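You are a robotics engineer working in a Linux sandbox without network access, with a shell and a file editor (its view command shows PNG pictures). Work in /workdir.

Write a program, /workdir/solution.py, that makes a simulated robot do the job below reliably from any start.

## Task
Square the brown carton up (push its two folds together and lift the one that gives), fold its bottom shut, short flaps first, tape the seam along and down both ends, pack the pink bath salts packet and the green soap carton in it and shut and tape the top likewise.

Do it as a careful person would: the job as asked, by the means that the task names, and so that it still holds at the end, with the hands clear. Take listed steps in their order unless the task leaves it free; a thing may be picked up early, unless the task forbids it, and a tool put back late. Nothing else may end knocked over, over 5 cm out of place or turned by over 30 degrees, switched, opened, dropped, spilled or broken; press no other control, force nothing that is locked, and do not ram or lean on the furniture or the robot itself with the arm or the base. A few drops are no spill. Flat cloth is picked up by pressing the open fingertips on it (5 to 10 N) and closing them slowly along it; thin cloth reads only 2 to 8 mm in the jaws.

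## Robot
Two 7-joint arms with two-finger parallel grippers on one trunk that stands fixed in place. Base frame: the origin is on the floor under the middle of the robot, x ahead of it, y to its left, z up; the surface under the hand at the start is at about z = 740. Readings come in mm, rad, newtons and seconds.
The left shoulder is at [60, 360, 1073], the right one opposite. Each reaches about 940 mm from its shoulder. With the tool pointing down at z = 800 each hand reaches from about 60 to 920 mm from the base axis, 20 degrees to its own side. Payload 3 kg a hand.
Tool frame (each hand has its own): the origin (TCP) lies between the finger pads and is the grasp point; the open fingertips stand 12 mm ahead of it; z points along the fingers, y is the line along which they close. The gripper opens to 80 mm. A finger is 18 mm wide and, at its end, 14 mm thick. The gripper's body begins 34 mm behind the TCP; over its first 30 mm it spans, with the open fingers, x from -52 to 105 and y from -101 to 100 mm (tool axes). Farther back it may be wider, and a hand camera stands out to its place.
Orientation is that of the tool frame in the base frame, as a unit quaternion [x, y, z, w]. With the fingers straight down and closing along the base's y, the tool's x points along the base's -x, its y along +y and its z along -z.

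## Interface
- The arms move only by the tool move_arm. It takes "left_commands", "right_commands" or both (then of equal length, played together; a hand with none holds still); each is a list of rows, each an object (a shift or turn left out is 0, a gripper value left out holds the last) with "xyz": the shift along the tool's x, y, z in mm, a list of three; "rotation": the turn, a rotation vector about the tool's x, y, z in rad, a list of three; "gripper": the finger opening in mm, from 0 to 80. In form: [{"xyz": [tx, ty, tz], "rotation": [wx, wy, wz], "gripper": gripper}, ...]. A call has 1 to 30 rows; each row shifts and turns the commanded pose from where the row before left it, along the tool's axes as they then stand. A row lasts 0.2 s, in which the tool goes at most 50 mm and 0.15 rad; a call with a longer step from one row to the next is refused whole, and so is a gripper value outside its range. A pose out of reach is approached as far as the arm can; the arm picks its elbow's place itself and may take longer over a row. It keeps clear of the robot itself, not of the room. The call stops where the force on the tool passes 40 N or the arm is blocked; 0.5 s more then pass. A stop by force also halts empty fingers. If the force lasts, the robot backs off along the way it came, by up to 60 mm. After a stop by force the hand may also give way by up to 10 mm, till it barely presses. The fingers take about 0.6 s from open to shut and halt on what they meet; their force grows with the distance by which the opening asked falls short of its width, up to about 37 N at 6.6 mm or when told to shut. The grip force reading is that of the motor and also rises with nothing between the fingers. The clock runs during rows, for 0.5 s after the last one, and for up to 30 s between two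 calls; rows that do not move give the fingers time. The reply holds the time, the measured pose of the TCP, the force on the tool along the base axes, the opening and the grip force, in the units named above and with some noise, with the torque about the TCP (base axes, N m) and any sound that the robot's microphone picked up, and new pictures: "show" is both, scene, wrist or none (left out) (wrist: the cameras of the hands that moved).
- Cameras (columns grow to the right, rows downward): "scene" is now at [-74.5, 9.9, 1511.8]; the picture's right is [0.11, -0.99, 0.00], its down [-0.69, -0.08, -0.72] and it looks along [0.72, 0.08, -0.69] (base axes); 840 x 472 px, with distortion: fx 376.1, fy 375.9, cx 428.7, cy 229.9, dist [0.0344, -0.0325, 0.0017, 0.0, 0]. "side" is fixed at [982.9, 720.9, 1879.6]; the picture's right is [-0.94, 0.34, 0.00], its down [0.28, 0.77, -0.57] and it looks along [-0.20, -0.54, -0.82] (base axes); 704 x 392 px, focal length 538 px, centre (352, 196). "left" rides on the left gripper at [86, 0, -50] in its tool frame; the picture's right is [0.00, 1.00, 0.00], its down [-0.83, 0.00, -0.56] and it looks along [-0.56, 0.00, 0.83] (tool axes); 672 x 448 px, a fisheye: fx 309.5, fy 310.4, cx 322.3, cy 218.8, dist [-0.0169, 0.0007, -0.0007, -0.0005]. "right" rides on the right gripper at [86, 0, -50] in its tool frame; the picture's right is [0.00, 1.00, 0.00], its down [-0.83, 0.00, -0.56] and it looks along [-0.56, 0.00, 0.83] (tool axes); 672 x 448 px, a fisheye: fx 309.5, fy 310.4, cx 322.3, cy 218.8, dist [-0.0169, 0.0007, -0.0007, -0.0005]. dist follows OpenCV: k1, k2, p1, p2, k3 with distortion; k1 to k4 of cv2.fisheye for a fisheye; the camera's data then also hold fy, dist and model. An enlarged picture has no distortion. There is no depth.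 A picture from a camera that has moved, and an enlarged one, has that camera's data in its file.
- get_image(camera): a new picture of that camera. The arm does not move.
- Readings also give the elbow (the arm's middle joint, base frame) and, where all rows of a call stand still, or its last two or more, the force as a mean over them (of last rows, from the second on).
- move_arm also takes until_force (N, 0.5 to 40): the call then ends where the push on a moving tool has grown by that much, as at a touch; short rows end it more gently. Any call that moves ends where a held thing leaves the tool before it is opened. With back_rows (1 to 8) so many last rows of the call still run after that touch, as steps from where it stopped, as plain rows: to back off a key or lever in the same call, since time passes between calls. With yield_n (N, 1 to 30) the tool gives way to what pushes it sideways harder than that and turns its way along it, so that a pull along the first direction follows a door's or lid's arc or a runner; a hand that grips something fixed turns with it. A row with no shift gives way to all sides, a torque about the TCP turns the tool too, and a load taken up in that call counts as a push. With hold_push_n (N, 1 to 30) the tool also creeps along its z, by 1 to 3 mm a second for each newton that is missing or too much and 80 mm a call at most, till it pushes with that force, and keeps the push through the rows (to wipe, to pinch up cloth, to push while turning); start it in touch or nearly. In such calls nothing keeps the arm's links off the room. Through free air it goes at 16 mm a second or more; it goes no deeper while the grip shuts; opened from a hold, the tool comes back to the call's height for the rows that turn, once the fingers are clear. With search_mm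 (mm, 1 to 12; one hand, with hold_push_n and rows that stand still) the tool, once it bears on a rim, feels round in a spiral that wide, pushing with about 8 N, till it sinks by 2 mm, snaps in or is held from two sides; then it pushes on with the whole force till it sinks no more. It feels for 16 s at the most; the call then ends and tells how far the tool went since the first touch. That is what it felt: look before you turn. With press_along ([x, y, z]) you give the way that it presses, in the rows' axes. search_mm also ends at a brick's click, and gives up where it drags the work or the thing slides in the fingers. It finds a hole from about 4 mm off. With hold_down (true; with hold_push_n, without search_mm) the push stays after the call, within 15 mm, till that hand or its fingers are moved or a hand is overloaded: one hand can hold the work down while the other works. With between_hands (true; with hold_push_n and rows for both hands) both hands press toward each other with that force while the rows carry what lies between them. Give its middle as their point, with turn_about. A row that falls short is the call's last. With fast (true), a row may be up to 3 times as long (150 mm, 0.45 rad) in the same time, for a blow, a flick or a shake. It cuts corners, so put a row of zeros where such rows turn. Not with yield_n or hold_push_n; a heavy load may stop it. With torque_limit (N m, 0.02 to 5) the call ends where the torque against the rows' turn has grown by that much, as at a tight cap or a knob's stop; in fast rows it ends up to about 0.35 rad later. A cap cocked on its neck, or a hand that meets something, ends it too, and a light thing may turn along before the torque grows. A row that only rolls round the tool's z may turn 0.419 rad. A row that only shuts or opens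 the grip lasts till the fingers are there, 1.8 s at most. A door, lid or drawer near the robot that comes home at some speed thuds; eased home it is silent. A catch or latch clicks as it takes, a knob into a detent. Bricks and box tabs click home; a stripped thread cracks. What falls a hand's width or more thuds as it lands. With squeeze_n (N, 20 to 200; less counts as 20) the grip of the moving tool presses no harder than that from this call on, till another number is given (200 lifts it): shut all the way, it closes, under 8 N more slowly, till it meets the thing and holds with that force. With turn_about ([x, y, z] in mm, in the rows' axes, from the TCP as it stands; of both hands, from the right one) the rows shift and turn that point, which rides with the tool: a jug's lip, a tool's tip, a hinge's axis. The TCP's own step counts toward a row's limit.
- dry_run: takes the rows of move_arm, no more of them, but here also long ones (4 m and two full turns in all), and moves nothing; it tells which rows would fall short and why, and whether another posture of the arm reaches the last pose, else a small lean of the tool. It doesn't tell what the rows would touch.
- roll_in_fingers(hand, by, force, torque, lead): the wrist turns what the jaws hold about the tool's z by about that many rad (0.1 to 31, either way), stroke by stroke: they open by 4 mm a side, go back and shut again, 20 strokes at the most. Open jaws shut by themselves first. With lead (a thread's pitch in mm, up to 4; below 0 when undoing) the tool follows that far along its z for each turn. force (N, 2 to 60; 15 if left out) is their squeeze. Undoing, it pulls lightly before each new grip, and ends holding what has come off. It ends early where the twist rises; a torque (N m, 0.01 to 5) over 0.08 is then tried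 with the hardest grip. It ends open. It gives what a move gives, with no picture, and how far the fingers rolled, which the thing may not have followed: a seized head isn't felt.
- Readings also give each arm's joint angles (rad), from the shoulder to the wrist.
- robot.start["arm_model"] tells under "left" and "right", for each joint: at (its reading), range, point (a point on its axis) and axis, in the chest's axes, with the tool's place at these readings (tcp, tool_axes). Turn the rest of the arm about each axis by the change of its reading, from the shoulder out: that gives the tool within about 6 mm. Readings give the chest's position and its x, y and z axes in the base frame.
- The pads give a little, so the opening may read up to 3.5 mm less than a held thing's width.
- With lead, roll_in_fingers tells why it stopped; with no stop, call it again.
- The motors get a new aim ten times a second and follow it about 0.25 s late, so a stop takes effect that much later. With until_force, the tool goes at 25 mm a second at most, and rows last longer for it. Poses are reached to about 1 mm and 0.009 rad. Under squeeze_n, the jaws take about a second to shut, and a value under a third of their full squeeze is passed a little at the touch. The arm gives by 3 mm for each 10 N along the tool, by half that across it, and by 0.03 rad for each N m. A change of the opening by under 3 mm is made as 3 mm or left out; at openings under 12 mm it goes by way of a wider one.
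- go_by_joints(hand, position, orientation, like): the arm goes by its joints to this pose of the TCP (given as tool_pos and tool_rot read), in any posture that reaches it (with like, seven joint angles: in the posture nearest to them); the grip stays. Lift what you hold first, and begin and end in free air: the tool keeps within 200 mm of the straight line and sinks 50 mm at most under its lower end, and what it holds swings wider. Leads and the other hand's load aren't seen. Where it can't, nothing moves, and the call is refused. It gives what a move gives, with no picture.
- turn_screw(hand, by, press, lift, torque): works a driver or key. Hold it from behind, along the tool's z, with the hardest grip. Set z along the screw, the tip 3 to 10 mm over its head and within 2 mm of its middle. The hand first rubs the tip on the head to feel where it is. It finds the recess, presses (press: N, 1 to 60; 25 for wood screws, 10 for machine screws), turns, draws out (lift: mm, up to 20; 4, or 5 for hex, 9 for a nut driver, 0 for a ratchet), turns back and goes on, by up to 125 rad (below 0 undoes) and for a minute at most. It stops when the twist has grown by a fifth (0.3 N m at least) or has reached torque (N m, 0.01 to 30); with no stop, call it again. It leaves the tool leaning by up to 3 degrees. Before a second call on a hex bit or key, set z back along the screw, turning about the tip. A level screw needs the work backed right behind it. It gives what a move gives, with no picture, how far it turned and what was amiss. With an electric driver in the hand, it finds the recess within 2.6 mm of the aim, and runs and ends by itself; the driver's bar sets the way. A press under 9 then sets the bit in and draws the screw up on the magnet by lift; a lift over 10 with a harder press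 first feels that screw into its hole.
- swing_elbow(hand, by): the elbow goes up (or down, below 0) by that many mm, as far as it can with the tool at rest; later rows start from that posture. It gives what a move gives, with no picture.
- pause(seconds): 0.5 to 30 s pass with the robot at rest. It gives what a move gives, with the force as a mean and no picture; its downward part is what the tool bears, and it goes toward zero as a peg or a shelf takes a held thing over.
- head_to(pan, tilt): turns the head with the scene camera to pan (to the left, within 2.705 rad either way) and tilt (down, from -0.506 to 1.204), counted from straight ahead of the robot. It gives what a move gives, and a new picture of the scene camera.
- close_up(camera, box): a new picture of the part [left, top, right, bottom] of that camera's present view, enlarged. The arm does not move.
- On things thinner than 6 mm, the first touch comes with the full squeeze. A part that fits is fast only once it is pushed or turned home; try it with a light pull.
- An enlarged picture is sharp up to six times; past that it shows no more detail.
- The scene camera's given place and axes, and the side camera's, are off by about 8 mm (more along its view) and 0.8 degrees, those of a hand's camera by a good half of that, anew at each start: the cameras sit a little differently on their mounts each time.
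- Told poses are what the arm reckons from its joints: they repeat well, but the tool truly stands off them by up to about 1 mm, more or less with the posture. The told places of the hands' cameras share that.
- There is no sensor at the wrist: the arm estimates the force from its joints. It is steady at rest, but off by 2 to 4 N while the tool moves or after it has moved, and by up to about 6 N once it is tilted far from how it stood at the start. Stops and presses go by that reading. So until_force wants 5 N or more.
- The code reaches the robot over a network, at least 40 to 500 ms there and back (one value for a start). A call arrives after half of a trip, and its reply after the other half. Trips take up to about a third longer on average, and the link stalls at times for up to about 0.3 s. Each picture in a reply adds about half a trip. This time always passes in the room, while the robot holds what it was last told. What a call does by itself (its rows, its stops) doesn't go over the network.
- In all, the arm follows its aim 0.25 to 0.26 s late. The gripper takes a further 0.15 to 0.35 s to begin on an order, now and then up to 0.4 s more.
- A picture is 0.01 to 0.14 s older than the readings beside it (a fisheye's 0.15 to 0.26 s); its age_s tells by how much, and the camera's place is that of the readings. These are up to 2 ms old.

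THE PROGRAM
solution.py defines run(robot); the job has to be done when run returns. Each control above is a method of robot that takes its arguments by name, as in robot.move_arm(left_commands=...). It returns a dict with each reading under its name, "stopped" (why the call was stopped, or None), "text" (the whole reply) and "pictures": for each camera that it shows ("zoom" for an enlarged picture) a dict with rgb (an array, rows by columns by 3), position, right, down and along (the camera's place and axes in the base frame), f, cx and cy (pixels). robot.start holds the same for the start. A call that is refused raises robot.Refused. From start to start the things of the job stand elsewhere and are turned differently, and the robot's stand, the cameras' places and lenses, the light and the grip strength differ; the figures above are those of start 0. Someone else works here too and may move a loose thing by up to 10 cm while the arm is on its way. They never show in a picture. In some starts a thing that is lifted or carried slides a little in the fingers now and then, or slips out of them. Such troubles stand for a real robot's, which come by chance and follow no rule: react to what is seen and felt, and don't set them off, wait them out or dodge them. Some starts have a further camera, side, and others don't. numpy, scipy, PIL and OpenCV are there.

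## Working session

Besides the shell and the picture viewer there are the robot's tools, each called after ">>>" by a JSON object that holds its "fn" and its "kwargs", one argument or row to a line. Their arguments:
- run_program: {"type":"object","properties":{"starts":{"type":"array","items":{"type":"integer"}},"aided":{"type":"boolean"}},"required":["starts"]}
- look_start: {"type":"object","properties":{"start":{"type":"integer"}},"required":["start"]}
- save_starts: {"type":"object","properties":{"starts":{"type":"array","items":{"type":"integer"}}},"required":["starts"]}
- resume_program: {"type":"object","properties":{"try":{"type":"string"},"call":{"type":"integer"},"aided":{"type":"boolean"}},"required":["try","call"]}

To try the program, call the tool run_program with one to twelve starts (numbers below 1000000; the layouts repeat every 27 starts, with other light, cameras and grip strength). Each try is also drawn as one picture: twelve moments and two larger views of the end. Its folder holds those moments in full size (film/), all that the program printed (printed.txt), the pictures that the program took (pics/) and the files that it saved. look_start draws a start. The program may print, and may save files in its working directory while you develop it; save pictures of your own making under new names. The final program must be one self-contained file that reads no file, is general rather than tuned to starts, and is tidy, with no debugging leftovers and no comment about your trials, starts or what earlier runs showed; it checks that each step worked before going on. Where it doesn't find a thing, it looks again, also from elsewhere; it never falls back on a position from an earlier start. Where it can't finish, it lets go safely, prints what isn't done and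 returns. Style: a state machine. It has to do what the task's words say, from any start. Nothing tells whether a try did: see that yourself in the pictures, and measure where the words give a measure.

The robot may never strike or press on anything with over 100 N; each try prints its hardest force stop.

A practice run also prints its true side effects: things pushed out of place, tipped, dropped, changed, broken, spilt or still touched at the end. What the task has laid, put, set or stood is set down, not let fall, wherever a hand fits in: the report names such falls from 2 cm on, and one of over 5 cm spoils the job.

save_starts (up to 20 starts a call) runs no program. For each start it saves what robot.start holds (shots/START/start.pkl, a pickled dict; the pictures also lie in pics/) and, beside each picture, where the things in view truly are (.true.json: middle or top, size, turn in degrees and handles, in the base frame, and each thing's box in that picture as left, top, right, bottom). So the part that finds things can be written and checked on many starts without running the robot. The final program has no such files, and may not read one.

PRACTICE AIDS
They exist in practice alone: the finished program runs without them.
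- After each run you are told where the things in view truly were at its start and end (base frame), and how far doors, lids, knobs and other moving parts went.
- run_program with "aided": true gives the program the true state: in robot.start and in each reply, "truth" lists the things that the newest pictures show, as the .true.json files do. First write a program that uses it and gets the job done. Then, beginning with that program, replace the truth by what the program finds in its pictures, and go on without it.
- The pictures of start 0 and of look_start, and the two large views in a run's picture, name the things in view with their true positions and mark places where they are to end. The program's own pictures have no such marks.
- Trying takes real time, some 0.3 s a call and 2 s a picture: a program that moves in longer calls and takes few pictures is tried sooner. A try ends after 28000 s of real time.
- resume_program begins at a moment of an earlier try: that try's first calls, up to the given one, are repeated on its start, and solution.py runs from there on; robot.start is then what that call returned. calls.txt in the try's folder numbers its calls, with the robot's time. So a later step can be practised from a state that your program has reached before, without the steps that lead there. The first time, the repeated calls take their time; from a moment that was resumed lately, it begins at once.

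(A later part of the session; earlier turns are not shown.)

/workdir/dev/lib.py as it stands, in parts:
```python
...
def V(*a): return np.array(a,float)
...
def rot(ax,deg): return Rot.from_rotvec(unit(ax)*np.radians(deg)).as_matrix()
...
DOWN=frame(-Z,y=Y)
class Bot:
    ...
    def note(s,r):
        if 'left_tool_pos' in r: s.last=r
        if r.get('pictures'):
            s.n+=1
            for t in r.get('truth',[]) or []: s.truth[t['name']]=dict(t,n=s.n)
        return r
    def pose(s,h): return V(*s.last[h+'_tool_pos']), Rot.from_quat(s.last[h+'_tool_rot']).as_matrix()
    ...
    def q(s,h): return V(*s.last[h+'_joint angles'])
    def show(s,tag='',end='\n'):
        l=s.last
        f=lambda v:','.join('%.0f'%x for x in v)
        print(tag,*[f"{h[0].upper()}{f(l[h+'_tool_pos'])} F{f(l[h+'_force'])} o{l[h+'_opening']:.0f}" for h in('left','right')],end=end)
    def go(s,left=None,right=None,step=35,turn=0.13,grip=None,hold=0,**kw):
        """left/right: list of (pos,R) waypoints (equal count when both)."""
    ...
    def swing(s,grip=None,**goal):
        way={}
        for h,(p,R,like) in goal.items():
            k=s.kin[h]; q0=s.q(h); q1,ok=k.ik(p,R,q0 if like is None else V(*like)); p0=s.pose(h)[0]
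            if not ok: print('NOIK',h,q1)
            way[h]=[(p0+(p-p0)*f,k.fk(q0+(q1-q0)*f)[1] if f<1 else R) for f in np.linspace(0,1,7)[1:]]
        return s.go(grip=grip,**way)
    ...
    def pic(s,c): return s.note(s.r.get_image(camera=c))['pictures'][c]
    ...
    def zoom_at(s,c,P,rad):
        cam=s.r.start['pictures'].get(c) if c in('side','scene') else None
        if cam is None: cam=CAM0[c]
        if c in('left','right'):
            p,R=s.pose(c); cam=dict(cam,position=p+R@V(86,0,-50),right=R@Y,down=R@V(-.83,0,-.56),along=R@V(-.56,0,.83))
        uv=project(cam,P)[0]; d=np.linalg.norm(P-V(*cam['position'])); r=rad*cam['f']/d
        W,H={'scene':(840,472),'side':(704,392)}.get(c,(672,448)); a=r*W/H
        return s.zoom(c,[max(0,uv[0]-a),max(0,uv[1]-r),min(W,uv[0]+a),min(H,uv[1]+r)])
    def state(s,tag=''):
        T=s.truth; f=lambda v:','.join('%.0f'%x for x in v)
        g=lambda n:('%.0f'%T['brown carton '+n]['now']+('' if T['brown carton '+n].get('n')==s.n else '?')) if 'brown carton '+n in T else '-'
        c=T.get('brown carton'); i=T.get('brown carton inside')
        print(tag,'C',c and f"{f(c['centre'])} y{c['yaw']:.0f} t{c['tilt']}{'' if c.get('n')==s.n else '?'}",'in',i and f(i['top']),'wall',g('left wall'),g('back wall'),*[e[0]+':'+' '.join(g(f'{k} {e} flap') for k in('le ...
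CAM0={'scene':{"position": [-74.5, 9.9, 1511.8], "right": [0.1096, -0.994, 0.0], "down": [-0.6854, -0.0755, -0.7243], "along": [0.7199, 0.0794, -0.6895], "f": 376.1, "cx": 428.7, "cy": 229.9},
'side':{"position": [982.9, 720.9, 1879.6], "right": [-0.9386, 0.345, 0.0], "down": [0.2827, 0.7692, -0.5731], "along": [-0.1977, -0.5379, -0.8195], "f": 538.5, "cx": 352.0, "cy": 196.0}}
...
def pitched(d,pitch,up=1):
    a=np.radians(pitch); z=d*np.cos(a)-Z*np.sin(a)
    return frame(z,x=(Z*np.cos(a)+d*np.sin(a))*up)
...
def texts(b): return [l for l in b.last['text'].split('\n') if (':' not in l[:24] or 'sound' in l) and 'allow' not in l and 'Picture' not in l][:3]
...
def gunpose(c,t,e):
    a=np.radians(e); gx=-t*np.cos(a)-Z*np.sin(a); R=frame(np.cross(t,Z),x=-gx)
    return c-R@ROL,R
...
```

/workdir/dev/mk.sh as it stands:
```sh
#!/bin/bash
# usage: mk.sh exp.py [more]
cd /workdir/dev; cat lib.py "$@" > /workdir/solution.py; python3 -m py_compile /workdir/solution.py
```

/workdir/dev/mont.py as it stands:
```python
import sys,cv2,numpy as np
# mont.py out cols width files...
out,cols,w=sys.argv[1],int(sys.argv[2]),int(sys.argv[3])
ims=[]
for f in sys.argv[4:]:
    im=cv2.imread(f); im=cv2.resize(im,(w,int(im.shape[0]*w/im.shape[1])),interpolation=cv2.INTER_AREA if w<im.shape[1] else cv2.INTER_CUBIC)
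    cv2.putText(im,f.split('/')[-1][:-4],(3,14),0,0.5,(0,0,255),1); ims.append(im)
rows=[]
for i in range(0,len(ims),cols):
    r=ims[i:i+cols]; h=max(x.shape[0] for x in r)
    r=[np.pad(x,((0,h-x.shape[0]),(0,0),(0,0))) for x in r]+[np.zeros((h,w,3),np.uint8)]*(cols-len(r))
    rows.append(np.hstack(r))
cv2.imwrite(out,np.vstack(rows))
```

>>> {"fn": "resume_program", "kwargs": {
  "try": "022_start2",
  "call": 111,
  "aided": true
}}

```text
start 2: the program ran to its end; ended at 278 s after 26 calls; force stops 0; side effects: none; picture: runs/023_start2/film.png
truly, at the start (base frame, mm): brown carton middle [705.0, -175.0, 742.0], turned -90.0 degrees; pink bath salts packet middle [881.0, 32.0, 761.0], turned -58.0 degrees; brown carton inside top [660.0, -175.0, 818.0], turned -90.0 degrees; green soap carton middle [578.0, 64.0, 756.0], turned 20.0 degrees; brown carton back bottom flap middle [616.0, -325.0, 751.0], turned to 0.0 degrees (shut 90.0, open 0.0); brown carton right bottom flap middle [620.0, -355.0, 744.0], turned to -0.0 degrees (shut 90.0, open 0.0); brown carton back wall middle [705.0, -325.0, 751.0], turned to 178.0 degrees (shut 90.0, open 0.0); brown carton front bottom flap middle [616.0, -175.0, 742.0], turned to 0.0 degrees (shut 90.0, open 0.0); brown carton back top flap middle [794.0, -325.0, 751.0], turned to 0.0 degrees (shut 90.0, open 0.0); brown carton left bottom flap middle [620.0, -145.0, 748.0], turned to 0.0 degrees (shut 90.0, open 0.0); brown carton left wall middle [705.0, -145.0, 748.0], turned to 2.0 degrees (shut 90.0, open 0.0); brown carton front top flap middle [794.0, -175.0, 742.0], turned to 0.0 degrees (shut 90.0, open 0.0); brown carton left top flap middle [790.0, -145.0, 748.0], turned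 to 0.0 degrees (shut 90.0, open 0.0); red tape gun middle [744.0, -586.0, 769.0], turned 10.0 degrees
truly, at the end (base frame, mm): brown carton middle [640.0, -262.0, 866.0], turned -19.0 degrees; pink bath salts packet middle [881.0, 32.0, 761.0], turned -58.0 degrees; brown carton inside top [665.0, -189.0, 911.0], turned -19.0 degrees; green soap carton middle [578.0, 64.0, 756.0], turned 20.0 degrees; brown carton back bottom flap middle [683.0, -144.0, 943.0], turned to 48.0 degrees (shut 90.0, open 0.0); brown carton front bottom flap middle [649.0, -235.0, 943.0], turned to 46.6 degrees (shut 90.0, open 0.0); brown carton left bottom flap middle [601.0, -168.0, 915.0], turned to 87.7 degrees (shut 90.0, open 0.0); brown carton right bottom flap middle [732.0, -211.0, 915.0], turned to 87.8 degrees (shut 90.0, open 0.0); brown carton back wall middle [692.0, -117.0, 866.0], turned to 91.3 degrees (shut 90.0, open 0.0); brown carton left wall middle [565.0, -155.0, 866.0], turned to 88.7 degrees (shut 90.0, open 0.0); brown carton right wall middle [768.0, -224.0, 866.0], turned to 88.7 degrees (shut 90.0, open 0.0); brown carton back top flap middle [692.0, -118.0, 778.0], turned to 2.1 degrees (shut 90.0, open 0.0); brown carton left top flap middle [565.0, -155.0, 782.0], turned to -0.0 degrees (shut 90.0, open 0.0); brown carton right top flap middle [768.0, -224.0, 782.0], turned to -0.0 degrees (shut 90.0, open 0.0); brown carton front top flap middle [640.0, -262.0, 778.0], turned to -0.2 degrees (shut 90.0, open 0.0); carton leaflet middle [1069.0, -250.0, 873.0], turned -90.0 degrees
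truly, parts that move: brown carton back bottom flap turns from 90 (shut) to 0 (open) degrees: 0 at the start, 0 to 88.8 on the way, 48 at the end; brown carton right bottom flap turns from 90 (shut) to 0 (open) degrees: -0 at the start, -0 to 89.6 on the way, 87.8 at the end; brown carton back wall turns from 90 (shut) to 0 (open) degrees: 178 at the start, 90.6 to 178 on the way, 91.3 at the end; brown carton front bottom flap turns from 90 (shut) to 0 (open) degrees: 0 at the start, 0 to 89.1 on the way, 46.6 at the end; brown carton back top flap turns from 90 (shut) to 0 (open) degrees: 0 at the start, 0 to 4.7 on the way, 2.1 at the end; brown carton left bottom flap turns from 90 (shut) to 0 (open) degrees: 0 at the start, 0 to 89.7 on the way, 87.7 at the end; brown carton left wall turns from 90 (shut) to 0 (open) degrees: 2 at the start, 2 to 89.4 on the way, 88.7 at the end; brown carton front top flap turns from 90 (shut) to 0 (open) degrees: 0 at the start, -2.1 to 0.7 on the way, -0.2 at the end
NOIK left [ 1.7  1.4 -1.6  1.4  1.5  0.9  2.1]
SHORT left 61 1.14 [ 1.1  1.2 -1.4  0.9  1.6  1.7  2.1] ['left hand out of reach, approached as far as the arm can: row 10 (row 10: joint 7 at its end (1 is at the shoulder); short by 8.0 mm and 0.087 rad)', "left joints allow a turn about the tool's z of: [5.585, 0.0]"]
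[ 1.1  1.2 -1.4  0.9  1.6  1.7  2.1]
SHORT left 82 1.11 [ 1.1  1.2 -1.4  1.   1.6  1.7  2.1] ['left hand out of reach, approached as far as the arm can: row 1 (row 1: joint 7 at its end (1 is at the shoulder); short by 7.0 mm and 0.105 rad)', "left joints allow a turn about the tool's z of: [5.585, 0.0]"]
SHORT left 119 1.09 [ 1.2  1.2 -1.4  1.   1.6  1.7  2.1] ['left hand out of reach, approached as far as the arm can: row 1 (row 1: joint 7 at its end (1 is at the shoulder); short by 4.0 mm and 0.035 rad)', "left joints allow a turn about the tool's z of: [5.585, 0.0]"]
hold L676,-132,1037 F1,1,3 o56 R600,-371,1054 F2,-4,2 o40[0.42, 0.05, 0.47] ['left hand out of reach, approached as far as the arm can: row 1 (row 1: joint 7 at its end (1 is at the shoulder); short by 4.0 mm and 0.035 rad)']  C 640,-262,866 y-19 t90 in 665,-189,911 wall 89 91 b:88 88 47 48 t:-0 -0 -0 2
STOP row 15 (right hand): the held thing left the tool; the comm
near L676,-132,1038 F-0,-1,0 o56 R832,-244,1054 F0,-3,3 o0[0.27, 0.05, 0.34] []  C 640,-262,866 y-19 t90 in 665,-189,911 wall 89 91 b:88 88 47 48 t:-0 -0 -0 2
[-0.2  0.7  0.1  1.4  1.7  1.3  1. ] {'name': 'red tape gun', 'centre': [744.0, -586.0, 769.0], 'size': [307.0, 125.0, 58.0], 'yaw': 10.0, 'tilt': 0, 'foot_top_z': [740.0, 798.0], 'handles': [[655.0, -619.0, 769.0]], 'n': 4}
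press L676,-132,1038 F0,-1,0 o56 R808,-235,1054 F1,-4,5 o0[0.0, 0.07, 0.41] []  C 640,-262,866 y-19 t90 in 665,-189,911 wall 89 91 b:88 88 47 48 t:-0 -0 -0 2
up L676,-132,1038 F0,-1,0 o56 R809,-235,1084 F-1,-4,2 o0[0.3, -0.11, 0.19] []  C 640,-262,866 y-19 t90 in 665,-189,911 wall 89 91 b:88 88 47 48 t:-0 -0 -0 2
corner L676,-132,1038 F0,-1,0 o56 R801,-233,1114 F3,-5,4 o0[0.16, 0.0, 0.61] []  C 640,-262,866 y-19 t90 in 665,-189,911 wall 89 91 b:88 88 47 48 t:-0 -0 -0 2
top L676,-133,1038 F0,-1,1 o56 R766,-221,1114 F0,-3,3 o0[0.25, 0.0, 0.38] []  C 640,-262,866 y-19 t90 in 665,-189,911 wall 89 91 b:88 88 47 48 t:-0 -0 -0 2
```

```bash
cd /workdir && python3 dev/mont.py /tmp/m.png 3 500 $(ls runs/023_start2/pics/*zoom.png | tail -6)
```

```text
(no output)
```

View /tmp/m.png

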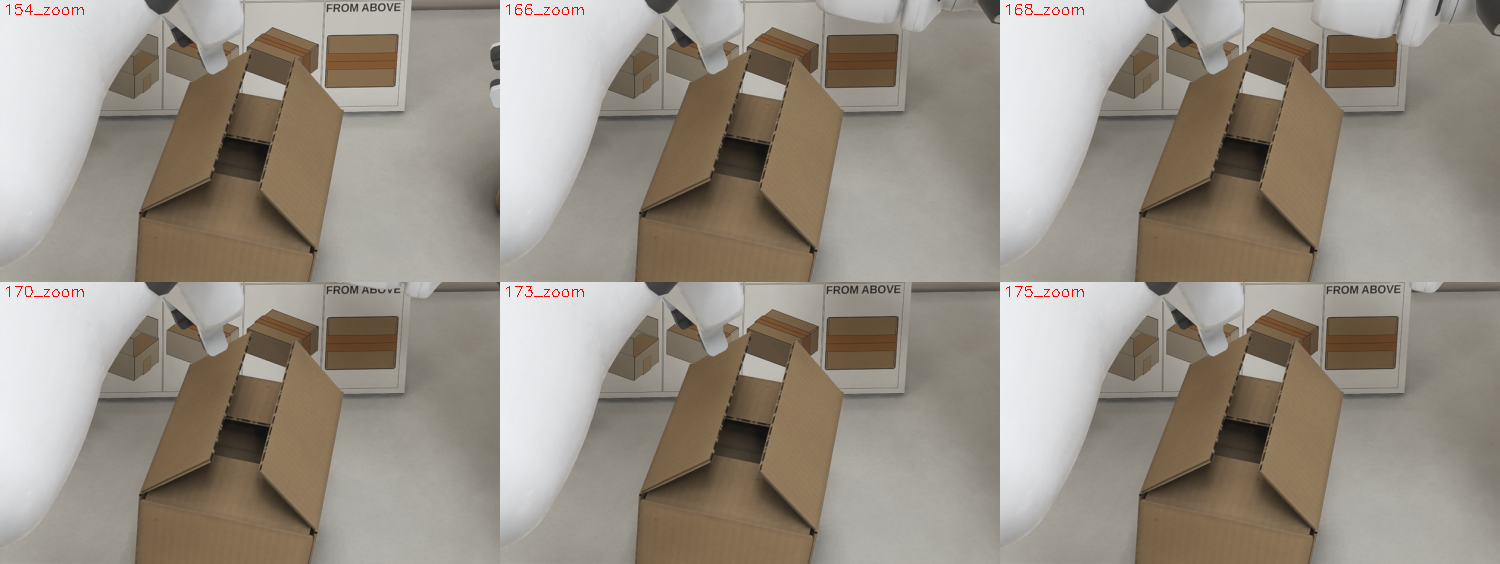

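```bash
cd /workdir && ls runs/023_start2/film; sed -n 118,130p runs/023_start2/calls.txt; ls runs/023_start2/
```

```text
00_176s.png
01_187s.png
02_198s.png
03_198s.png
04_210s.png
05_223s.png
06_229s.png
07_241s.png
08_259s.png
09_259s.png
10_274s.png
11_278s.png
118 236.4 s move_arm
119 236.9 s close_up
120 241.5 s move_arm
121 243.4 s move_arm
122 245.2 s move_arm
123 247.2 s move_arm
124 249.5 s move_arm
125 253.2 s move_arm
126 258.9 s move_arm
127 261.1 s move_arm
128 263.8 s move_arm
129 264.1 s close_up
130 267.1 s move_arm
calls.txt
film
film.png
pics
printed.txt
solution.py
```

View /workdir/runs/023_start2/film.png

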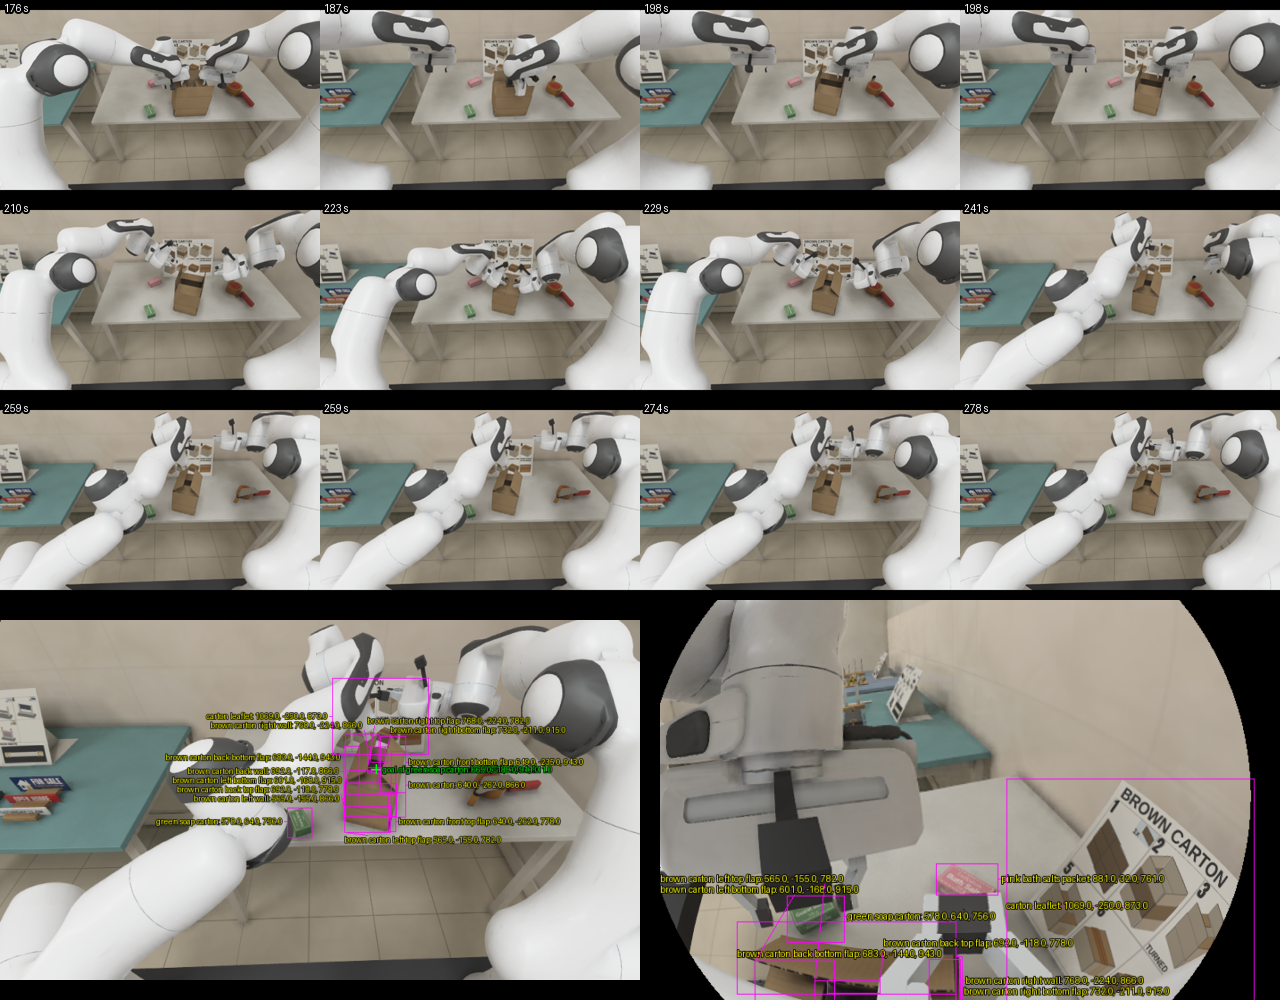

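```bash
cd /workdir && cat > dev/e14.py <<'EOF'
def run(robot):
    b=Bot(robot); b.note(robot.pause(seconds=0.5))
    for k in('scene','side'): CAM0[k]={a:v for a,v in b.pic(k).items() if a!='rgb'}
    p,R=b.pose('right')
    for z in (0,45,90,135,180,225):
        b.go(right=(p+Z*z,R),step=15); b.show(z,' '); b.pic('right'); t=b.truth['red tape gun']; print(t['centre'],t['tilt'],t['yaw'],t['handles'],b.last['right_grip_force'],b.last['right_opening'])
    for i in range(3):
        b.go(right=[(p+Z*20,R),(p+Z*225,R)],step=15+10*i); b.show(z,' '); b.pic('right'); t=b.truth['red tape gun']; print(t['centre'],t['tilt'],t['yaw'],t['handles'],b.last['right_grip_force'],b.last['right_opening'])
EOF
dev/mk.sh kin.py e14.py
```

```text
(no output)
```

>>> {"fn": "resume_program", "kwargs": {
  "try": "023_start2",
  "call": 124,
  "aided": true
}}

```text
start 2: the program ran to its end; ended at 280 s after 21 calls; force stops 0; side effects: tape gun is still touched; picture: runs/024_start2/film.png
truly, at the start (base frame, mm): brown carton middle [705.0, -175.0, 742.0], turned -90.0 degrees; pink bath salts packet middle [881.0, 32.0, 761.0], turned -58.0 degrees; brown carton inside top [660.0, -175.0, 818.0], turned -90.0 degrees; green soap carton middle [578.0, 64.0, 756.0], turned 20.0 degrees; brown carton back bottom flap middle [616.0, -325.0, 751.0], turned to 0.0 degrees (shut 90.0, open 0.0); brown carton right bottom flap middle [620.0, -355.0, 744.0], turned to -0.0 degrees (shut 90.0, open 0.0); brown carton back wall middle [705.0, -325.0, 751.0], turned to 178.0 degrees (shut 90.0, open 0.0); brown carton front bottom flap middle [616.0, -175.0, 742.0], turned to 0.0 degrees (shut 90.0, open 0.0); brown carton back top flap middle [794.0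, -325.0, 751.0], turned to 0.0 degrees (shut 90.0, open 0.0); brown carton left bottom flap middle [620.0, -145.0, 748.0], turned to 0.0 degrees (shut 90.0, open 0.0); brown carton left wall middle [705.0, -145.0, 748.0], turned to 2.0 degrees (shut 90.0, open 0.0); brown carton front top flap middle [794.0, -175.0, 742.0], turned to 0.0 degrees (shut 90.0, open 0.0); brown carton left top flap middle [790.0, -145.0, 748.0], turned to 0.0 degrees (shut 90.0, open 0.0); red tape gun middle [744.0, -586.0, 769.0], turned 10.0 degrees
truly, at the end (base frame, mm): brown carton middle [640.0, -262.0, 866.0], turned -19.0 degrees; pink bath salts packet middle [881.0, 32.0, 761.0], turned -58.0 degrees; brown carton inside top [665.0, -189.0, 911.0], turned -19.0 degrees; green soap carton middle [578.0, 64.0, 756.0], turned 20.0 degrees; red tape gun middle [744.0, -586.0, 1033.0], turned 10.0 degrees; brown carton back bottom flap middle [683.0, -144.0, 943.0], turned to 48.0 degrees (shut 90.0, open 0.0); brown carton front bottom flap middle [649.0, -235.0, 943.0], turned to 46.6 degrees (shut 90.0, open 0.0); brown carton left bottom flap middle [601.0, -168.0, 915.0], turned to 87.7 degrees (shut 90.0, open 0.0); brown carton right bottom flap middle [732.0, -211.0, 915.0], turned to 87.8 degrees (shut 90.0, open 0.0); brown carton back wall middle [692.0, -117.0, 866.0], turned to 91.3 degrees (shut 90.0, open 0.0); brown carton left wall middle [565.0, -155.0, 866.0], turned to 88.7 degrees (shut 90.0, open 0.0); brown carton right wall middle [768.0, -224.0, 866.0], turned to 88.7 degrees (shut 90.0, open 0.0); brown carton back top flap middle [692.0, -118.0, 778.0], turned to 2.1 degrees (shut 90.0, open 0.0); brown carton left top flap middle [565.0, -155.0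, 782.0], turned to -0.0 degrees (shut 90.0, open 0.0); brown carton right top flap middle [768.0, -224.0, 782.0], turned to -0.0 degrees (shut 90.0, open 0.0); brown carton front top flap middle [640.0, -262.0, 778.0], turned to -0.2 degrees (shut 90.0, open 0.0)
truly, parts that move: brown carton back bottom flap turns from 90 (shut) to 0 (open) degrees: 0 at the start, 0 to 48 on the way, 48 at the end; brown carton right bottom flap turns from 90 (shut) to 0 (open) degrees: -0 at the start, -0 to 87.8 on the way, 87.8 at the end; brown carton back wall turns from 90 (shut) to 0 (open) degrees: 178 at the start, 91.3 to 178 on the way, 91.3 at the end; brown carton front bottom flap turns from 90 (shut) to 0 (open) degrees: 0 at the start, 0 to 46.6 on the way, 46.6 at the end; brown carton back top flap turns from 90 (shut) to 0 (open) degrees: 0 at the start, 0 to 2.1 on the way, 2.1 at the end; brown carton left bottom flap turns from 90 (shut) to 0 (open) degrees: 0 at the start, 0 to 87.7 on the way, 87.7 at the end; brown carton left wall turns from 90 (shut) to 0 (open) degrees: 2 at the start, 2 to 88.7 on the way, 88.7 at the end; brown carton front top flap turns from 90 (shut) to 0 (open) degrees: 0 at the start, -0.2 to 0 on the way, -0.2 at the end
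0 L676,-132,1038 F0,-0,1 o56 R708,-610,806 F-3,-1,-4 o22 [744.0, -586.0, 809.0] 0 10.0 [[655.0, -619.0, 809.0]] 40.1 21.8
45 L676,-132,1037 F0,-0,1 o56 R707,-610,850 F-0,-3,-6 o22 [743.0, -585.0, 853.0] 0 10.0 [[654.0, -619.0, 853.0]] 39.6 21.8
90 L676,-132,1037 F0,-0,1 o56 R708,-610,896 F-0,0,-7 o22 [744.0, -586.0, 899.0] 0 10.0 [[655.0, -619.0, 899.0]] 40.3 21.8
135 L676,-132,1038 F1,-1,0 o56 R708,-610,941 F-1,-1,-4 o22 [744.0, -586.0, 944.0] 0 10.0 [[655.0, -620.0, 944.0]] 39.9 21.8
180 L676,-132,1037 F1,-1,0 o56 R708,-610,986 F-2,-2,-7 o22 [744.0, -586.0, 989.0] 0 10.0 [[655.0, -619.0, 989.0]] 40.3 21.8
225 L676,-132,1037 F0,-0,-0 o56 R708,-611,1030 F-1,-1,-6 o22 [744.0, -587.0, 1032.0] 0 10.0 [[655.0, -620.0, 1032.0]] 39.7 21.8
225 L676,-132,1038 F1,-1,0 o56 R708,-609,1030 F-2,-1,-8 o22 [744.0, -585.0, 1033.0] 0 10.0 [[655.0, -618.0, 1033.0]] 40.3 21.8
225 L676,-132,1038 F1,0,0 o56 R707,-610,1031 F-2,-0,-7 o22 [744.0, -586.0, 1034.0] 0 10.0 [[655.0, -619.0, 1034.0]] 39.7 21.8
225 L676,-132,1037 F-0,-1,0 o56 R708,-611,1030 F-2,-2,-4 o22 [744.0, -586.0, 1033.0] 0 10.0 [[655.0, -620.0, 1033.0]] 40.1 21.8
```

```bash
cd /workdir
cat > dev/e13.py <<'EOF'
def run(robot):
    b=Bot(robot); b.note(robot.pause(seconds=0.5))
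    for k in('scene','side'): CAM0[k]={a:v for a,v in b.pic(k).items() if a!='rgb'}
    C=V(666,-189.5,923); t=-rot(Z,-19)@X; d=np.cross(t,Z)
    def st(k):
        b.show(k,''); print(b.last['right_wrist_torque'],texts(b),end=' '); b.zoom_at('scene',C-t*30,140); b.state()
    b.go(left=(b.pose('left')[0]+Z*50+d*100,None))
    R=pitched(-t,55,-1); k=R@V(7,0,11)
    L=lambda s,z:(C+t*s+Z*z-k,R)
    b.swing(left=(V(560,60,1080),DOWN,[0.3,0.2,0,2.0,0,1.0,0.3]),grip={'left':56}); print(b.q('left'))
    b.swing(left=(*L(25,100),None)); print(b.q('left'))
    b.go(left=L(25,45)); b.go(left=L(25,-3),step=6,hold=3); st('hold')
    G=lambda s,z,e:gunpose(C+t*s+Z*z,t,e)
    b.swing(right=(*gunpose(C-t*150+Z*40-d*100,t,90),[-0.2,1.0,0.2,1.2,1.6,1.1,0.8]))
    b.go(right=G(-150,40,90),step=15); b.go(right=G(-140,-50,90),step=15,hold=2); st('near'); print(b.q('right'),b.truth['red tape gun'])
    b.go(right=G(-115,-50,90),step=4,hold=3); st('press')
    b.go(right=G(-115,-20,90),step=4,hold=2); st('up')
    b.go(right=[G(-115,0,90),G(-113,7,90),G(-107,10,90)],step=4,hold=2); st('corner')
    b.go(right=G(-70,10,90),step=5,hold=2); st('top')
EOF
dev/mk.sh kin.py e13.py
```

```text
(no output)
```

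>>> {"fn": "resume_program", "kwargs": {
  "try": "024_start2",
  "call": 145,
  "aided": true
}}

```text
start 2: the program ran to its end; ended at 321 s after 21 calls; force stops 0; side effects: carton back bottom is still touched; carton front bottom is still touched; tape gun is still touched; picture: runs/025_start2/film.png
truly, at the start (base frame, mm): brown carton middle [705.0, -175.0, 742.0], turned -90.0 degrees; pink bath salts packet middle [881.0, 32.0, 761.0], turned -58.0 degrees; brown carton inside top [660.0, -175.0, 818.0], turned -90.0 degrees; green soap carton middle [578.0, 64.0, 756.0], turned 20.0 degrees; brown carton back bottom flap middle [616.0, -325.0, 751.0], turned to 0.0 degrees (shut 90.0, open 0.0); brown carton right bottom flap middle [620.0, -355.0, 744.0], turned to -0.0 degrees (shut 90.0, open 0.0); brown carton back wall middle [705.0, -325.0, 751.0], turned to 178.0 degrees (shut 90.0, open 0.0); brown carton front bottom flap middle [616.0, -175.0, 742.0], turned to 0.0 degrees (shut 90.0, open 0.0); brown carton back top flap middle [794.0, -325.0, 751.0], turned to 0.0 degrees (shut 90.0, open 0.0); brown carton left bottom flap middle [620.0, -145.0, 748.0], turned to 0.0 degrees (shut 90.0, open 0.0); brown carton left wall middle [705.0, -145.0, 748.0], turned to 2.0 degrees (shut 90.0, open 0.0); brown carton front top flap middle [794.0, -175.0, 742.0], turned to 0.0 degrees (shut 90.0, open 0.0); brown carton left top flap middle [790.0, -145.0, 748.0], turned to 0.0 degrees (shut 90.0, open 0.0); red tape gun middle [744.0, -586.0, 769.0], turned 10.0 degrees
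truly, at the end (base frame, mm): brown carton middle [640.0, -262.0, 866.0], turned -19.0 degrees; pink bath salts packet middle [881.0, 32.0, 761.0], turned -58.0 degrees; brown carton inside top [664.0, -190.0, 911.0], turned -19.0 degrees; green soap carton middle [578.0, 64.0, 756.0], turned 20.0 degrees; brown carton left bottom flap middle [600.0, -169.0, 913.0], turned to 89.6 degrees (shut 90.0, open 0.0); brown carton front bottom flap middle [652.0, -226.0, 918.0], turned to 88.5 degrees (shut 90.0, open 0.0); brown carton back bottom flap middle [679.0, -154.0, 918.0], turned to 88.5 degrees (shut 90.0, open 0.0); red tape gun middle [780.0, -229.0, 1074.0], turned -16.0 degrees; brown carton right bottom flap middle [731.0, -212.0, 913.0], turned to 89.6 degrees (shut 90.0, open 0.0); brown carton left wall middle [564.0, -156.0, 866.0], turned to 88.9 degrees (shut 90.0, open 0.0); brown carton back wall middle [691.0, -118.0, 866.0], turned to 91.1 degrees (shut 90.0, open 0.0); brown carton right wall middle [767.0, -224.0, 866.0], turned to 88.9 degrees (shut 90.0, open 0.0); brown carton left top flap middle [564.0, -156.0, 782.0], turned to -0.0 degrees (shut 90.0, open 0.0); brown carton front top flap middle [640.0, -262.0, 778.0], turned to 0.6 degrees (shut 90.0, open 0.0); brown carton back top flap middle [691.0, -119.0, 778.0], turned to 1.1 degrees (shut 90.0, open 0.0); carton leaflet middle [1069.0, -250.0, 873.0], turned -90.0 degrees
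truly, parts that move: brown carton back bottom flap turns from 90 (shut) to 0 (open) degrees: 0 at the start, 0 to 88.5 on the way, 88.5 at the end; brown carton right bottom flap turns from 90 (shut) to 0 (open) degrees: -0 at the start, -0 to 89.6 on the way, 89.6 at the end; brown carton back wall turns from 90 (shut) to 0 (open) degrees: 178 at the start, 91.1 to 178 on the way, 91.1 at the end; brown carton front bottom flap turns from 90 (shut) to 0 (open) degrees: 0 at the start, 0 to 88.5 on the way, 88.5 at the end; brown carton back top flap turns from 90 (shut) to 0 (open) degrees: 0 at the start, 0 to 2.1 on the way, 1.1 at the end; brown carton left bottom flap turns from 90 (shut) to 0 (open) degrees: 0 at the start, 0 to 89.6 on the way, 89.6 at the end; brown carton left wall turns from 90 (shut) to 0 (open) degrees: 2 at the start, 2 to 88.9 on the way, 88.9 at the end; brown carton front top flap turns from 90 (shut) to 0 (open) degrees: 0 at the start, -0.2 to 0.6 on the way, 0.6 at the end
[ 1.8  1.1 -1.7  1.8  1.   1.6 -0.1]
[ 1.7  1.3 -1.5  1.4  1.4  0.9 -0.1]
hold L642,-182,938 F1,-1,9 o55 R708,-610,1030 F-2,-0,-5 o22[-0.02, -0.12, 0.11] []  C 640,-263,866 y-19 t90 in 665,-190,911 wall 89 91 b:90 90 85 85 t:-0 -0 1 1
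near L642,-182,937 F1,-1,8 o55 R831,-243,1054 F1,-4,2 o22[0.05, 0.16, 0.41] []  C 640,-263,866 y-19 t90 in 665,-190,911 wall 89 91 b:90 90 86 86 t:-0 -0 1 1
[-0.2  0.7  0.1  1.4  1.7  1.3  1. ] {'name': 'red tape gun', 'centre': [846.0, -252.0, 1013.0], 'size': [307.0, 125.0, 58.0], 'yaw': 175.0, 'tilt': 90, 'foot_top_z': [859.0, 1167.0], 'handles': [[830.0, -246.0, 1107.0]], 'n': 5}
press L642,-182,937 F1,-1,8 o55 R810,-236,1054 F4,-4,0 o22[0.0, -0.39, 0.35] []  C 640,-263,866 y-19 t90 in 665,-190,911 wall 89 91 b:90 90 86 86 t:-0 -0 1 1
up L641,-182,937 F-1,0,8 o55 R810,-236,1084 F6,-6,-2 o22[-0.13, -0.83, 0.26] []  C 640,-262,866 y-19 t90 in 664,-190,911 wall 89 91 b:90 90 86 86 t:-0 -0 1 1
corner L641,-182,936 F-0,-0,6 o55 R800,-232,1115 F3,-4,7 o22[0.29, 0.05, 0.4] []  C 640,-262,866 y-19 t90 in 664,-190,911 wall 89 91 b:90 90 87 87 t:-0 -0 1 1
top L641,-182,935 F-0,-1,5 o55 R765,-220,1114 F2,-3,10 o22[0.03, 0.27, 0.41] []  C 640,-262,866 y-19 t90 in 664,-190,911 wall 89 91 b:90 90 88 88 t:-0 -0 1 1
```

```bash
cd /workdir && python3 dev/mont.py /tmp/m.png 3 500 $(ls runs/025_start2/pics/*zoom.png | tail -6)
```

```text
(no output)
```

View /tmp/m.png

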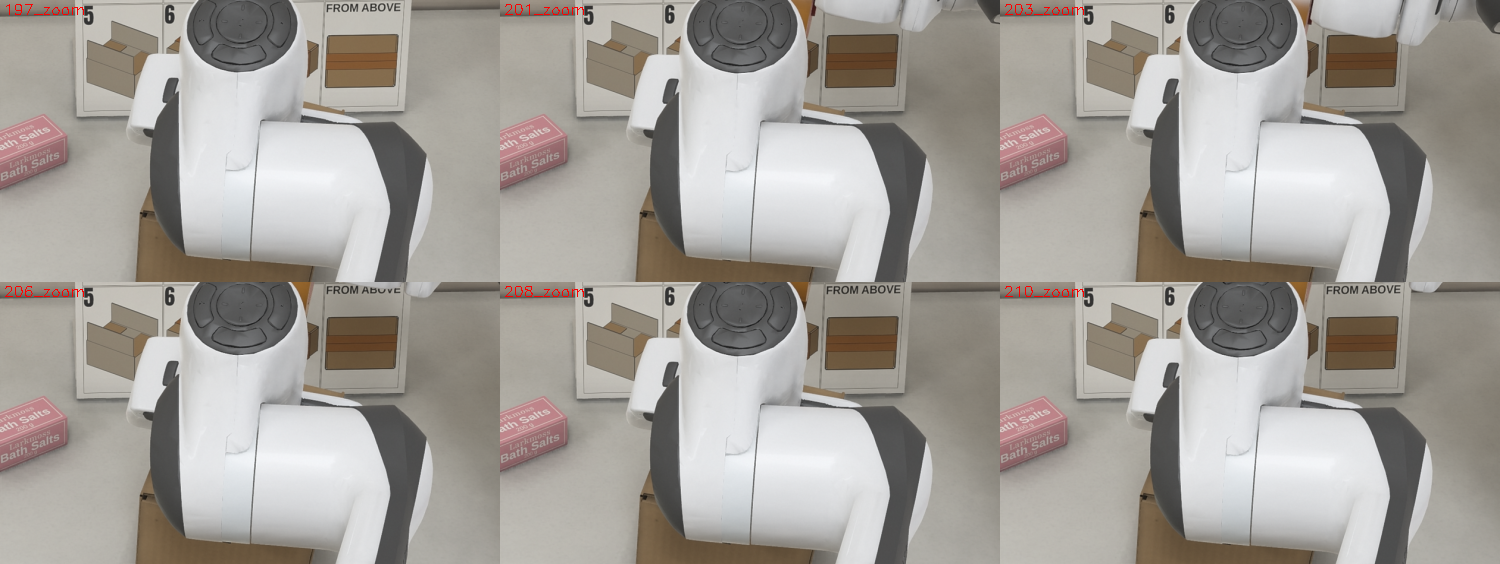

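```bash
cd /workdir && cat > dev/e15.py <<'EOF'
def run(robot):
    b=Bot(robot); b.note(robot.pause(seconds=0.5))
    for k in('scene','side'): CAM0[k]={a:v for a,v in b.pic(k).items() if a!='rgb'}
    C=V(665,-190,923); t=-rot(Z,-19)@X; d=np.cross(t,Z)
    def st(k,s):
        b.show(k,''); print(b.last['right_wrist_torque'],texts(b),end=' '); b.zoom_at('left',C+t*s,90); b.zoom_at('scene',C,140); b.state()
    G=lambda s,z,e:gunpose(C+t*s+Z*z,t,e)
    b.go(left=(b.pose('left')[0]+Z*50+t*40,None),step=10)
    b.go(left=(C+d*250+Z*150+t*40,None))
    print(b.note(robot.swing_elbow(hand='left',by=400))['left_elbow'],b.q('left'))
    b.swing(left=(C+d*190+Z*40-t*40,pitched(-d,0),[0.1,0.9,0.3,1.7,1.8,1.2,0.2])); st('look',-60)
    b.go(right=G(-20,8,90),step=5,hold=2); st('top',-40)
EOF
dev/mk.sh kin.py e15.py
```

```text
(no output)
```

>>> {"fn": "resume_program", "kwargs": {
  "try": "025_start2",
  "call": 166,
  "aided": true
}}

```text
start 2: the program ran to its end; ended at 342 s after 12 calls; force stops 0; side effects: tape gun is still touched; picture: runs/026_start2/film.png
truly, at the start (base frame, mm): brown carton middle [705.0, -175.0, 742.0], turned -90.0 degrees; pink bath salts packet middle [881.0, 32.0, 761.0], turned -58.0 degrees; brown carton inside top [660.0, -175.0, 818.0], turned -90.0 degrees; green soap carton middle [578.0, 64.0, 756.0], turned 20.0 degrees; brown carton back bottom flap middle [616.0, -325.0, 751.0], turned to 0.0 degrees (shut 90.0, open 0.0); brown carton right bottom flap middle [620.0, -355.0, 744.0], turned to -0.0 degrees (shut 90.0, open 0.0); brown carton back wall middle [705.0, -325.0, 751.0], turned to 178.0 degrees (shut 90.0, open 0.0); brown carton front bottom flap middle [616.0, -175.0, 742.0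], turned to 0.0 degrees (shut 90.0, open 0.0); brown carton back top flap middle [794.0, -325.0, 751.0], turned to 0.0 degrees (shut 90.0, open 0.0); brown carton left bottom flap middle [620.0, -145.0, 748.0], turned to 0.0 degrees (shut 90.0, open 0.0); brown carton left wall middle [705.0, -145.0, 748.0], turned to 2.0 degrees (shut 90.0, open 0.0); brown carton front top flap middle [794.0, -175.0, 742.0], turned to 0.0 degrees (shut 90.0, open 0.0); brown carton left top flap middle [790.0, -145.0, 748.0], turned to 0.0 degrees (shut 90.0, open 0.0); red tape gun middle [744.0, -586.0, 769.0], turned 10.0 degrees
truly, at the end (base frame, mm): brown carton middle [639.0, -262.0, 866.0], turned -19.0 degrees; pink bath salts packet middle [881.0, 32.0, 761.0], turned -58.0 degrees; brown carton inside top [664.0, -190.0, 911.0], turned -19.0 degrees; green soap carton middle [578.0, 64.0, 756.0], turned 20.0 degrees; red tape gun middle [734.0, -213.0, 1074.0], turned 89.0 degrees; brown carton back wall middle [691.0, -118.0, 866.0], turned to 91.1 degrees (shut 90.0, open 0.0); brown carton back bottom flap middle [679.0, -154.0, 918.0], turned to 88.7 degrees (shut 90.0, open 0.0); brown carton right bottom flap middle [731.0, -212.0, 913.0], turned to 89.6 degrees (shut 90.0, open 0.0); brown carton front bottom flap middle [652.0, -226.0, 918.0], turned to 88.6 degrees (shut 90.0, open 0.0); brown carton back top flap middle [691.0, -118.0, 778.0], turned to 1.1 degrees (shut 90.0, open 0.0); brown carton right wall middle [767.0, -224.0, 866.0], turned to 88.9 degrees (shut 90.0, open 0.0); brown carton left bottom flap middle [600.0, -169.0, 913.0], turned to 89.6 degrees (shut 90.0, open 0.0); brown carton left wall middle [564.0, -156.0, 866.0], turned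 to 88.9 degrees (shut 90.0, open 0.0); brown carton right top flap middle [767.0, -225.0, 781.0], turned to -0.0 degrees (shut 90.0, open 0.0); brown carton left top flap middle [564.0, -156.0, 781.0], turned to -0.0 degrees (shut 90.0, open 0.0); brown carton front top flap middle [640.0, -262.0, 778.0], turned to 0.6 degrees (shut 90.0, open 0.0)
truly, parts that move: brown carton back bottom flap turns from 90 (shut) to 0 (open) degrees: 0 at the start, 0 to 88.7 on the way, 88.7 at the end; brown carton right bottom flap turns from 90 (shut) to 0 (open) degrees: -0 at the start, -0 to 89.6 on the way, 89.6 at the end; brown carton back wall turns from 90 (shut) to 0 (open) degrees: 178 at the start, 91.1 to 178 on the way, 91.1 at the end; brown carton front bottom flap turns from 90 (shut) to 0 (open) degrees: 0 at the start, 0 to 88.6 on the way, 88.6 at the end; brown carton back top flap turns from 90 (shut) to 0 (open) degrees: 0 at the start, 0 to 2.1 on the way, 1.1 at the end; brown carton left bottom flap turns from 90 (shut) to 0 (open) degrees: 0 at the start, 0 to 89.6 on the way, 89.6 at the end; brown carton left wall turns from 90 (shut) to 0 (open) degrees: 2 at the start, 2 to 88.9 on the way, 88.9 at the end; brown carton front top flap turns from 90 (shut) to 0 (open) degrees: 0 at the start, -0.2 to 0.6 on the way, 0.6 at the end
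[185.2, 236.0, 1348.0] [ 1.1  0.3 -0.7  1.9  0.3  0.4 -0.1]
look L765,-23,964 F2,-0,-0 o56 R765,-220,1114 F1,-5,8 o22[0.24, 0.26, 0.35] []  C 640,-262,866 y-19 t90 in 664,-190,911 wall 89 91 b:90 90 89 89 t:-0 -0 1 1
top L764,-23,963 F1,-0,-0 o56 R719,-205,1114 F2,-2,13 o22[0.19, 0.26, 0.29] []  C 639,-262,866 y-19 t90 in 664,-190,911 wall 89 91 b:90 90 89 89 t:-0 -0 1 1
```

```bash
cd /workdir && python3 dev/mont.py /tmp/m.png 2 600 $(ls runs/026_start2/pics/*zoom.png | tail -4)
```

```text
(no output)
```

View /tmp/m.png

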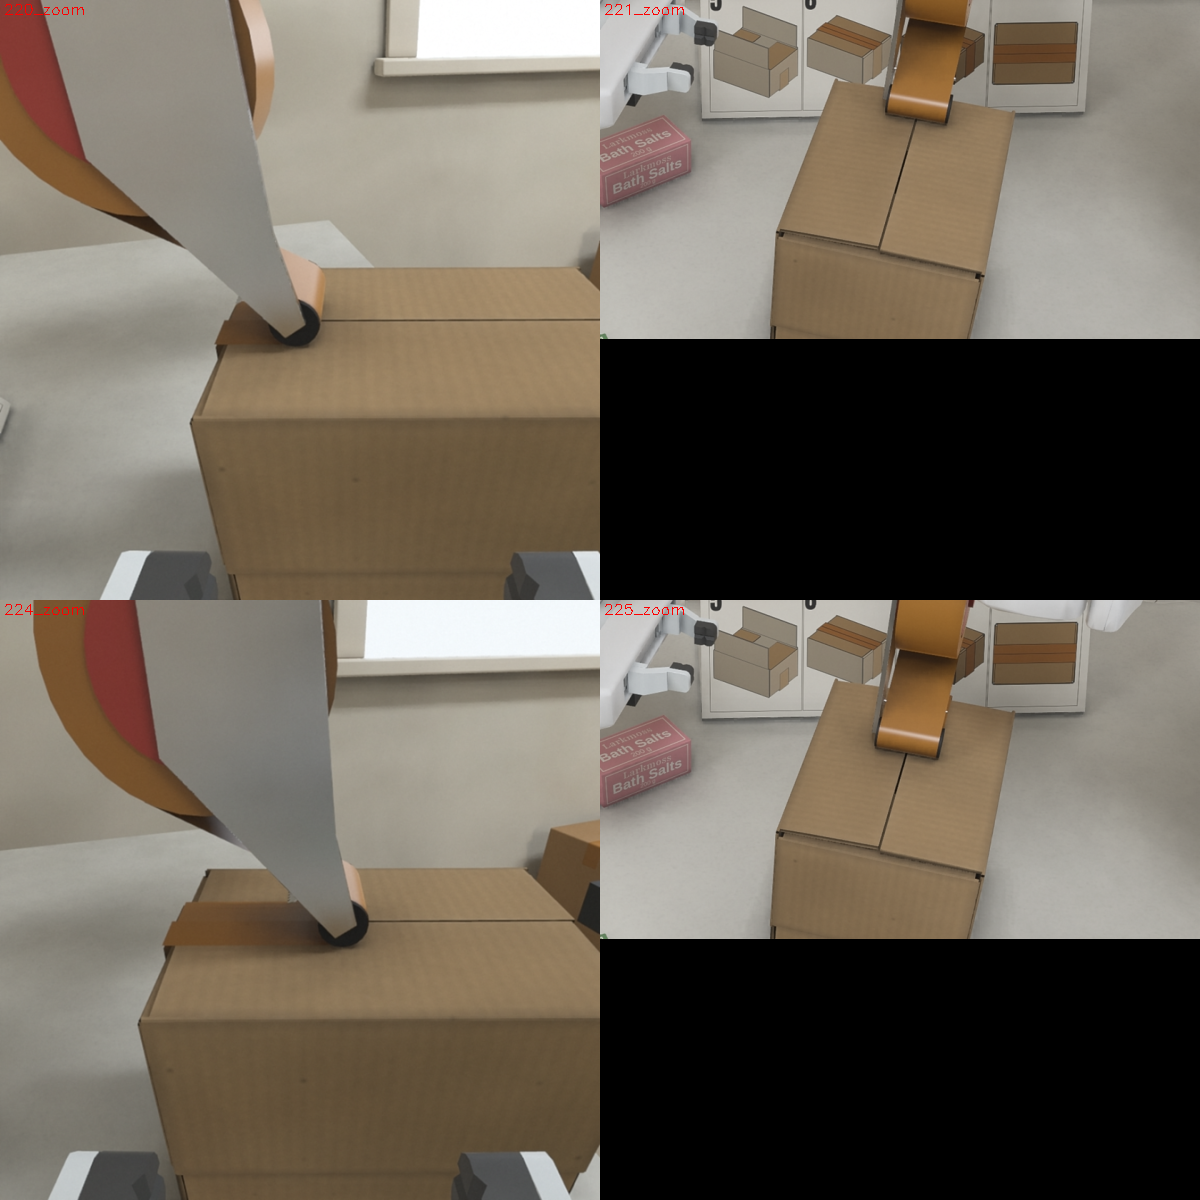

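```bash
cd /workdir
cat > dev/e16.py <<'EOF'
def run(robot):
    b=Bot(robot); b.note(robot.pause(seconds=0.5))
    for k in('scene','side'): CAM0[k]={a:v for a,v in b.pic(k).items() if a!='rgb'}
    C=V(665,-190,920); t=-rot(Z,-19)@X; d=np.cross(t,Z)
    def st(k):
        b.show(k,''); print(b.last['right_wrist_torque'],texts(b),end=' '); b.zoom_at('scene',C+t*80-Z*10,110); b.state()
    G=lambda s,z,e:gunpose(C+t*s+Z*z,t,e)
    R=pitched(-d,35); k=R@V(-8,0,10)
    L=lambda z:(C+d*64-t*20+Z*z-k,R)
    b.go(left=L(25),grip={'left':60}); b.go(left=L(-5),step=5,hold=2); st('hold2')
    b.go(right=[G(40,10,60),G(100,9,35)],step=6,hold=2); st('end')
    b.go(right=[G(110,8,35),G(116,2,35),G(117,-5,35)],step=3,hold=2); st('corner')
    b.go(right=G(117,-55,35),step=4,hold=2); st('down')
    for e in (45,55,65,75):
        b.go(right=G(117+max(0,e-49)*0.45,-55,e),step=5,turn=0.04,hold=2); st(e)
    b.go(right=G(150,-55,70),step=5,hold=2); st('away')
EOF
dev/mk.sh kin.py e16.py
```

```text
(no output)
```

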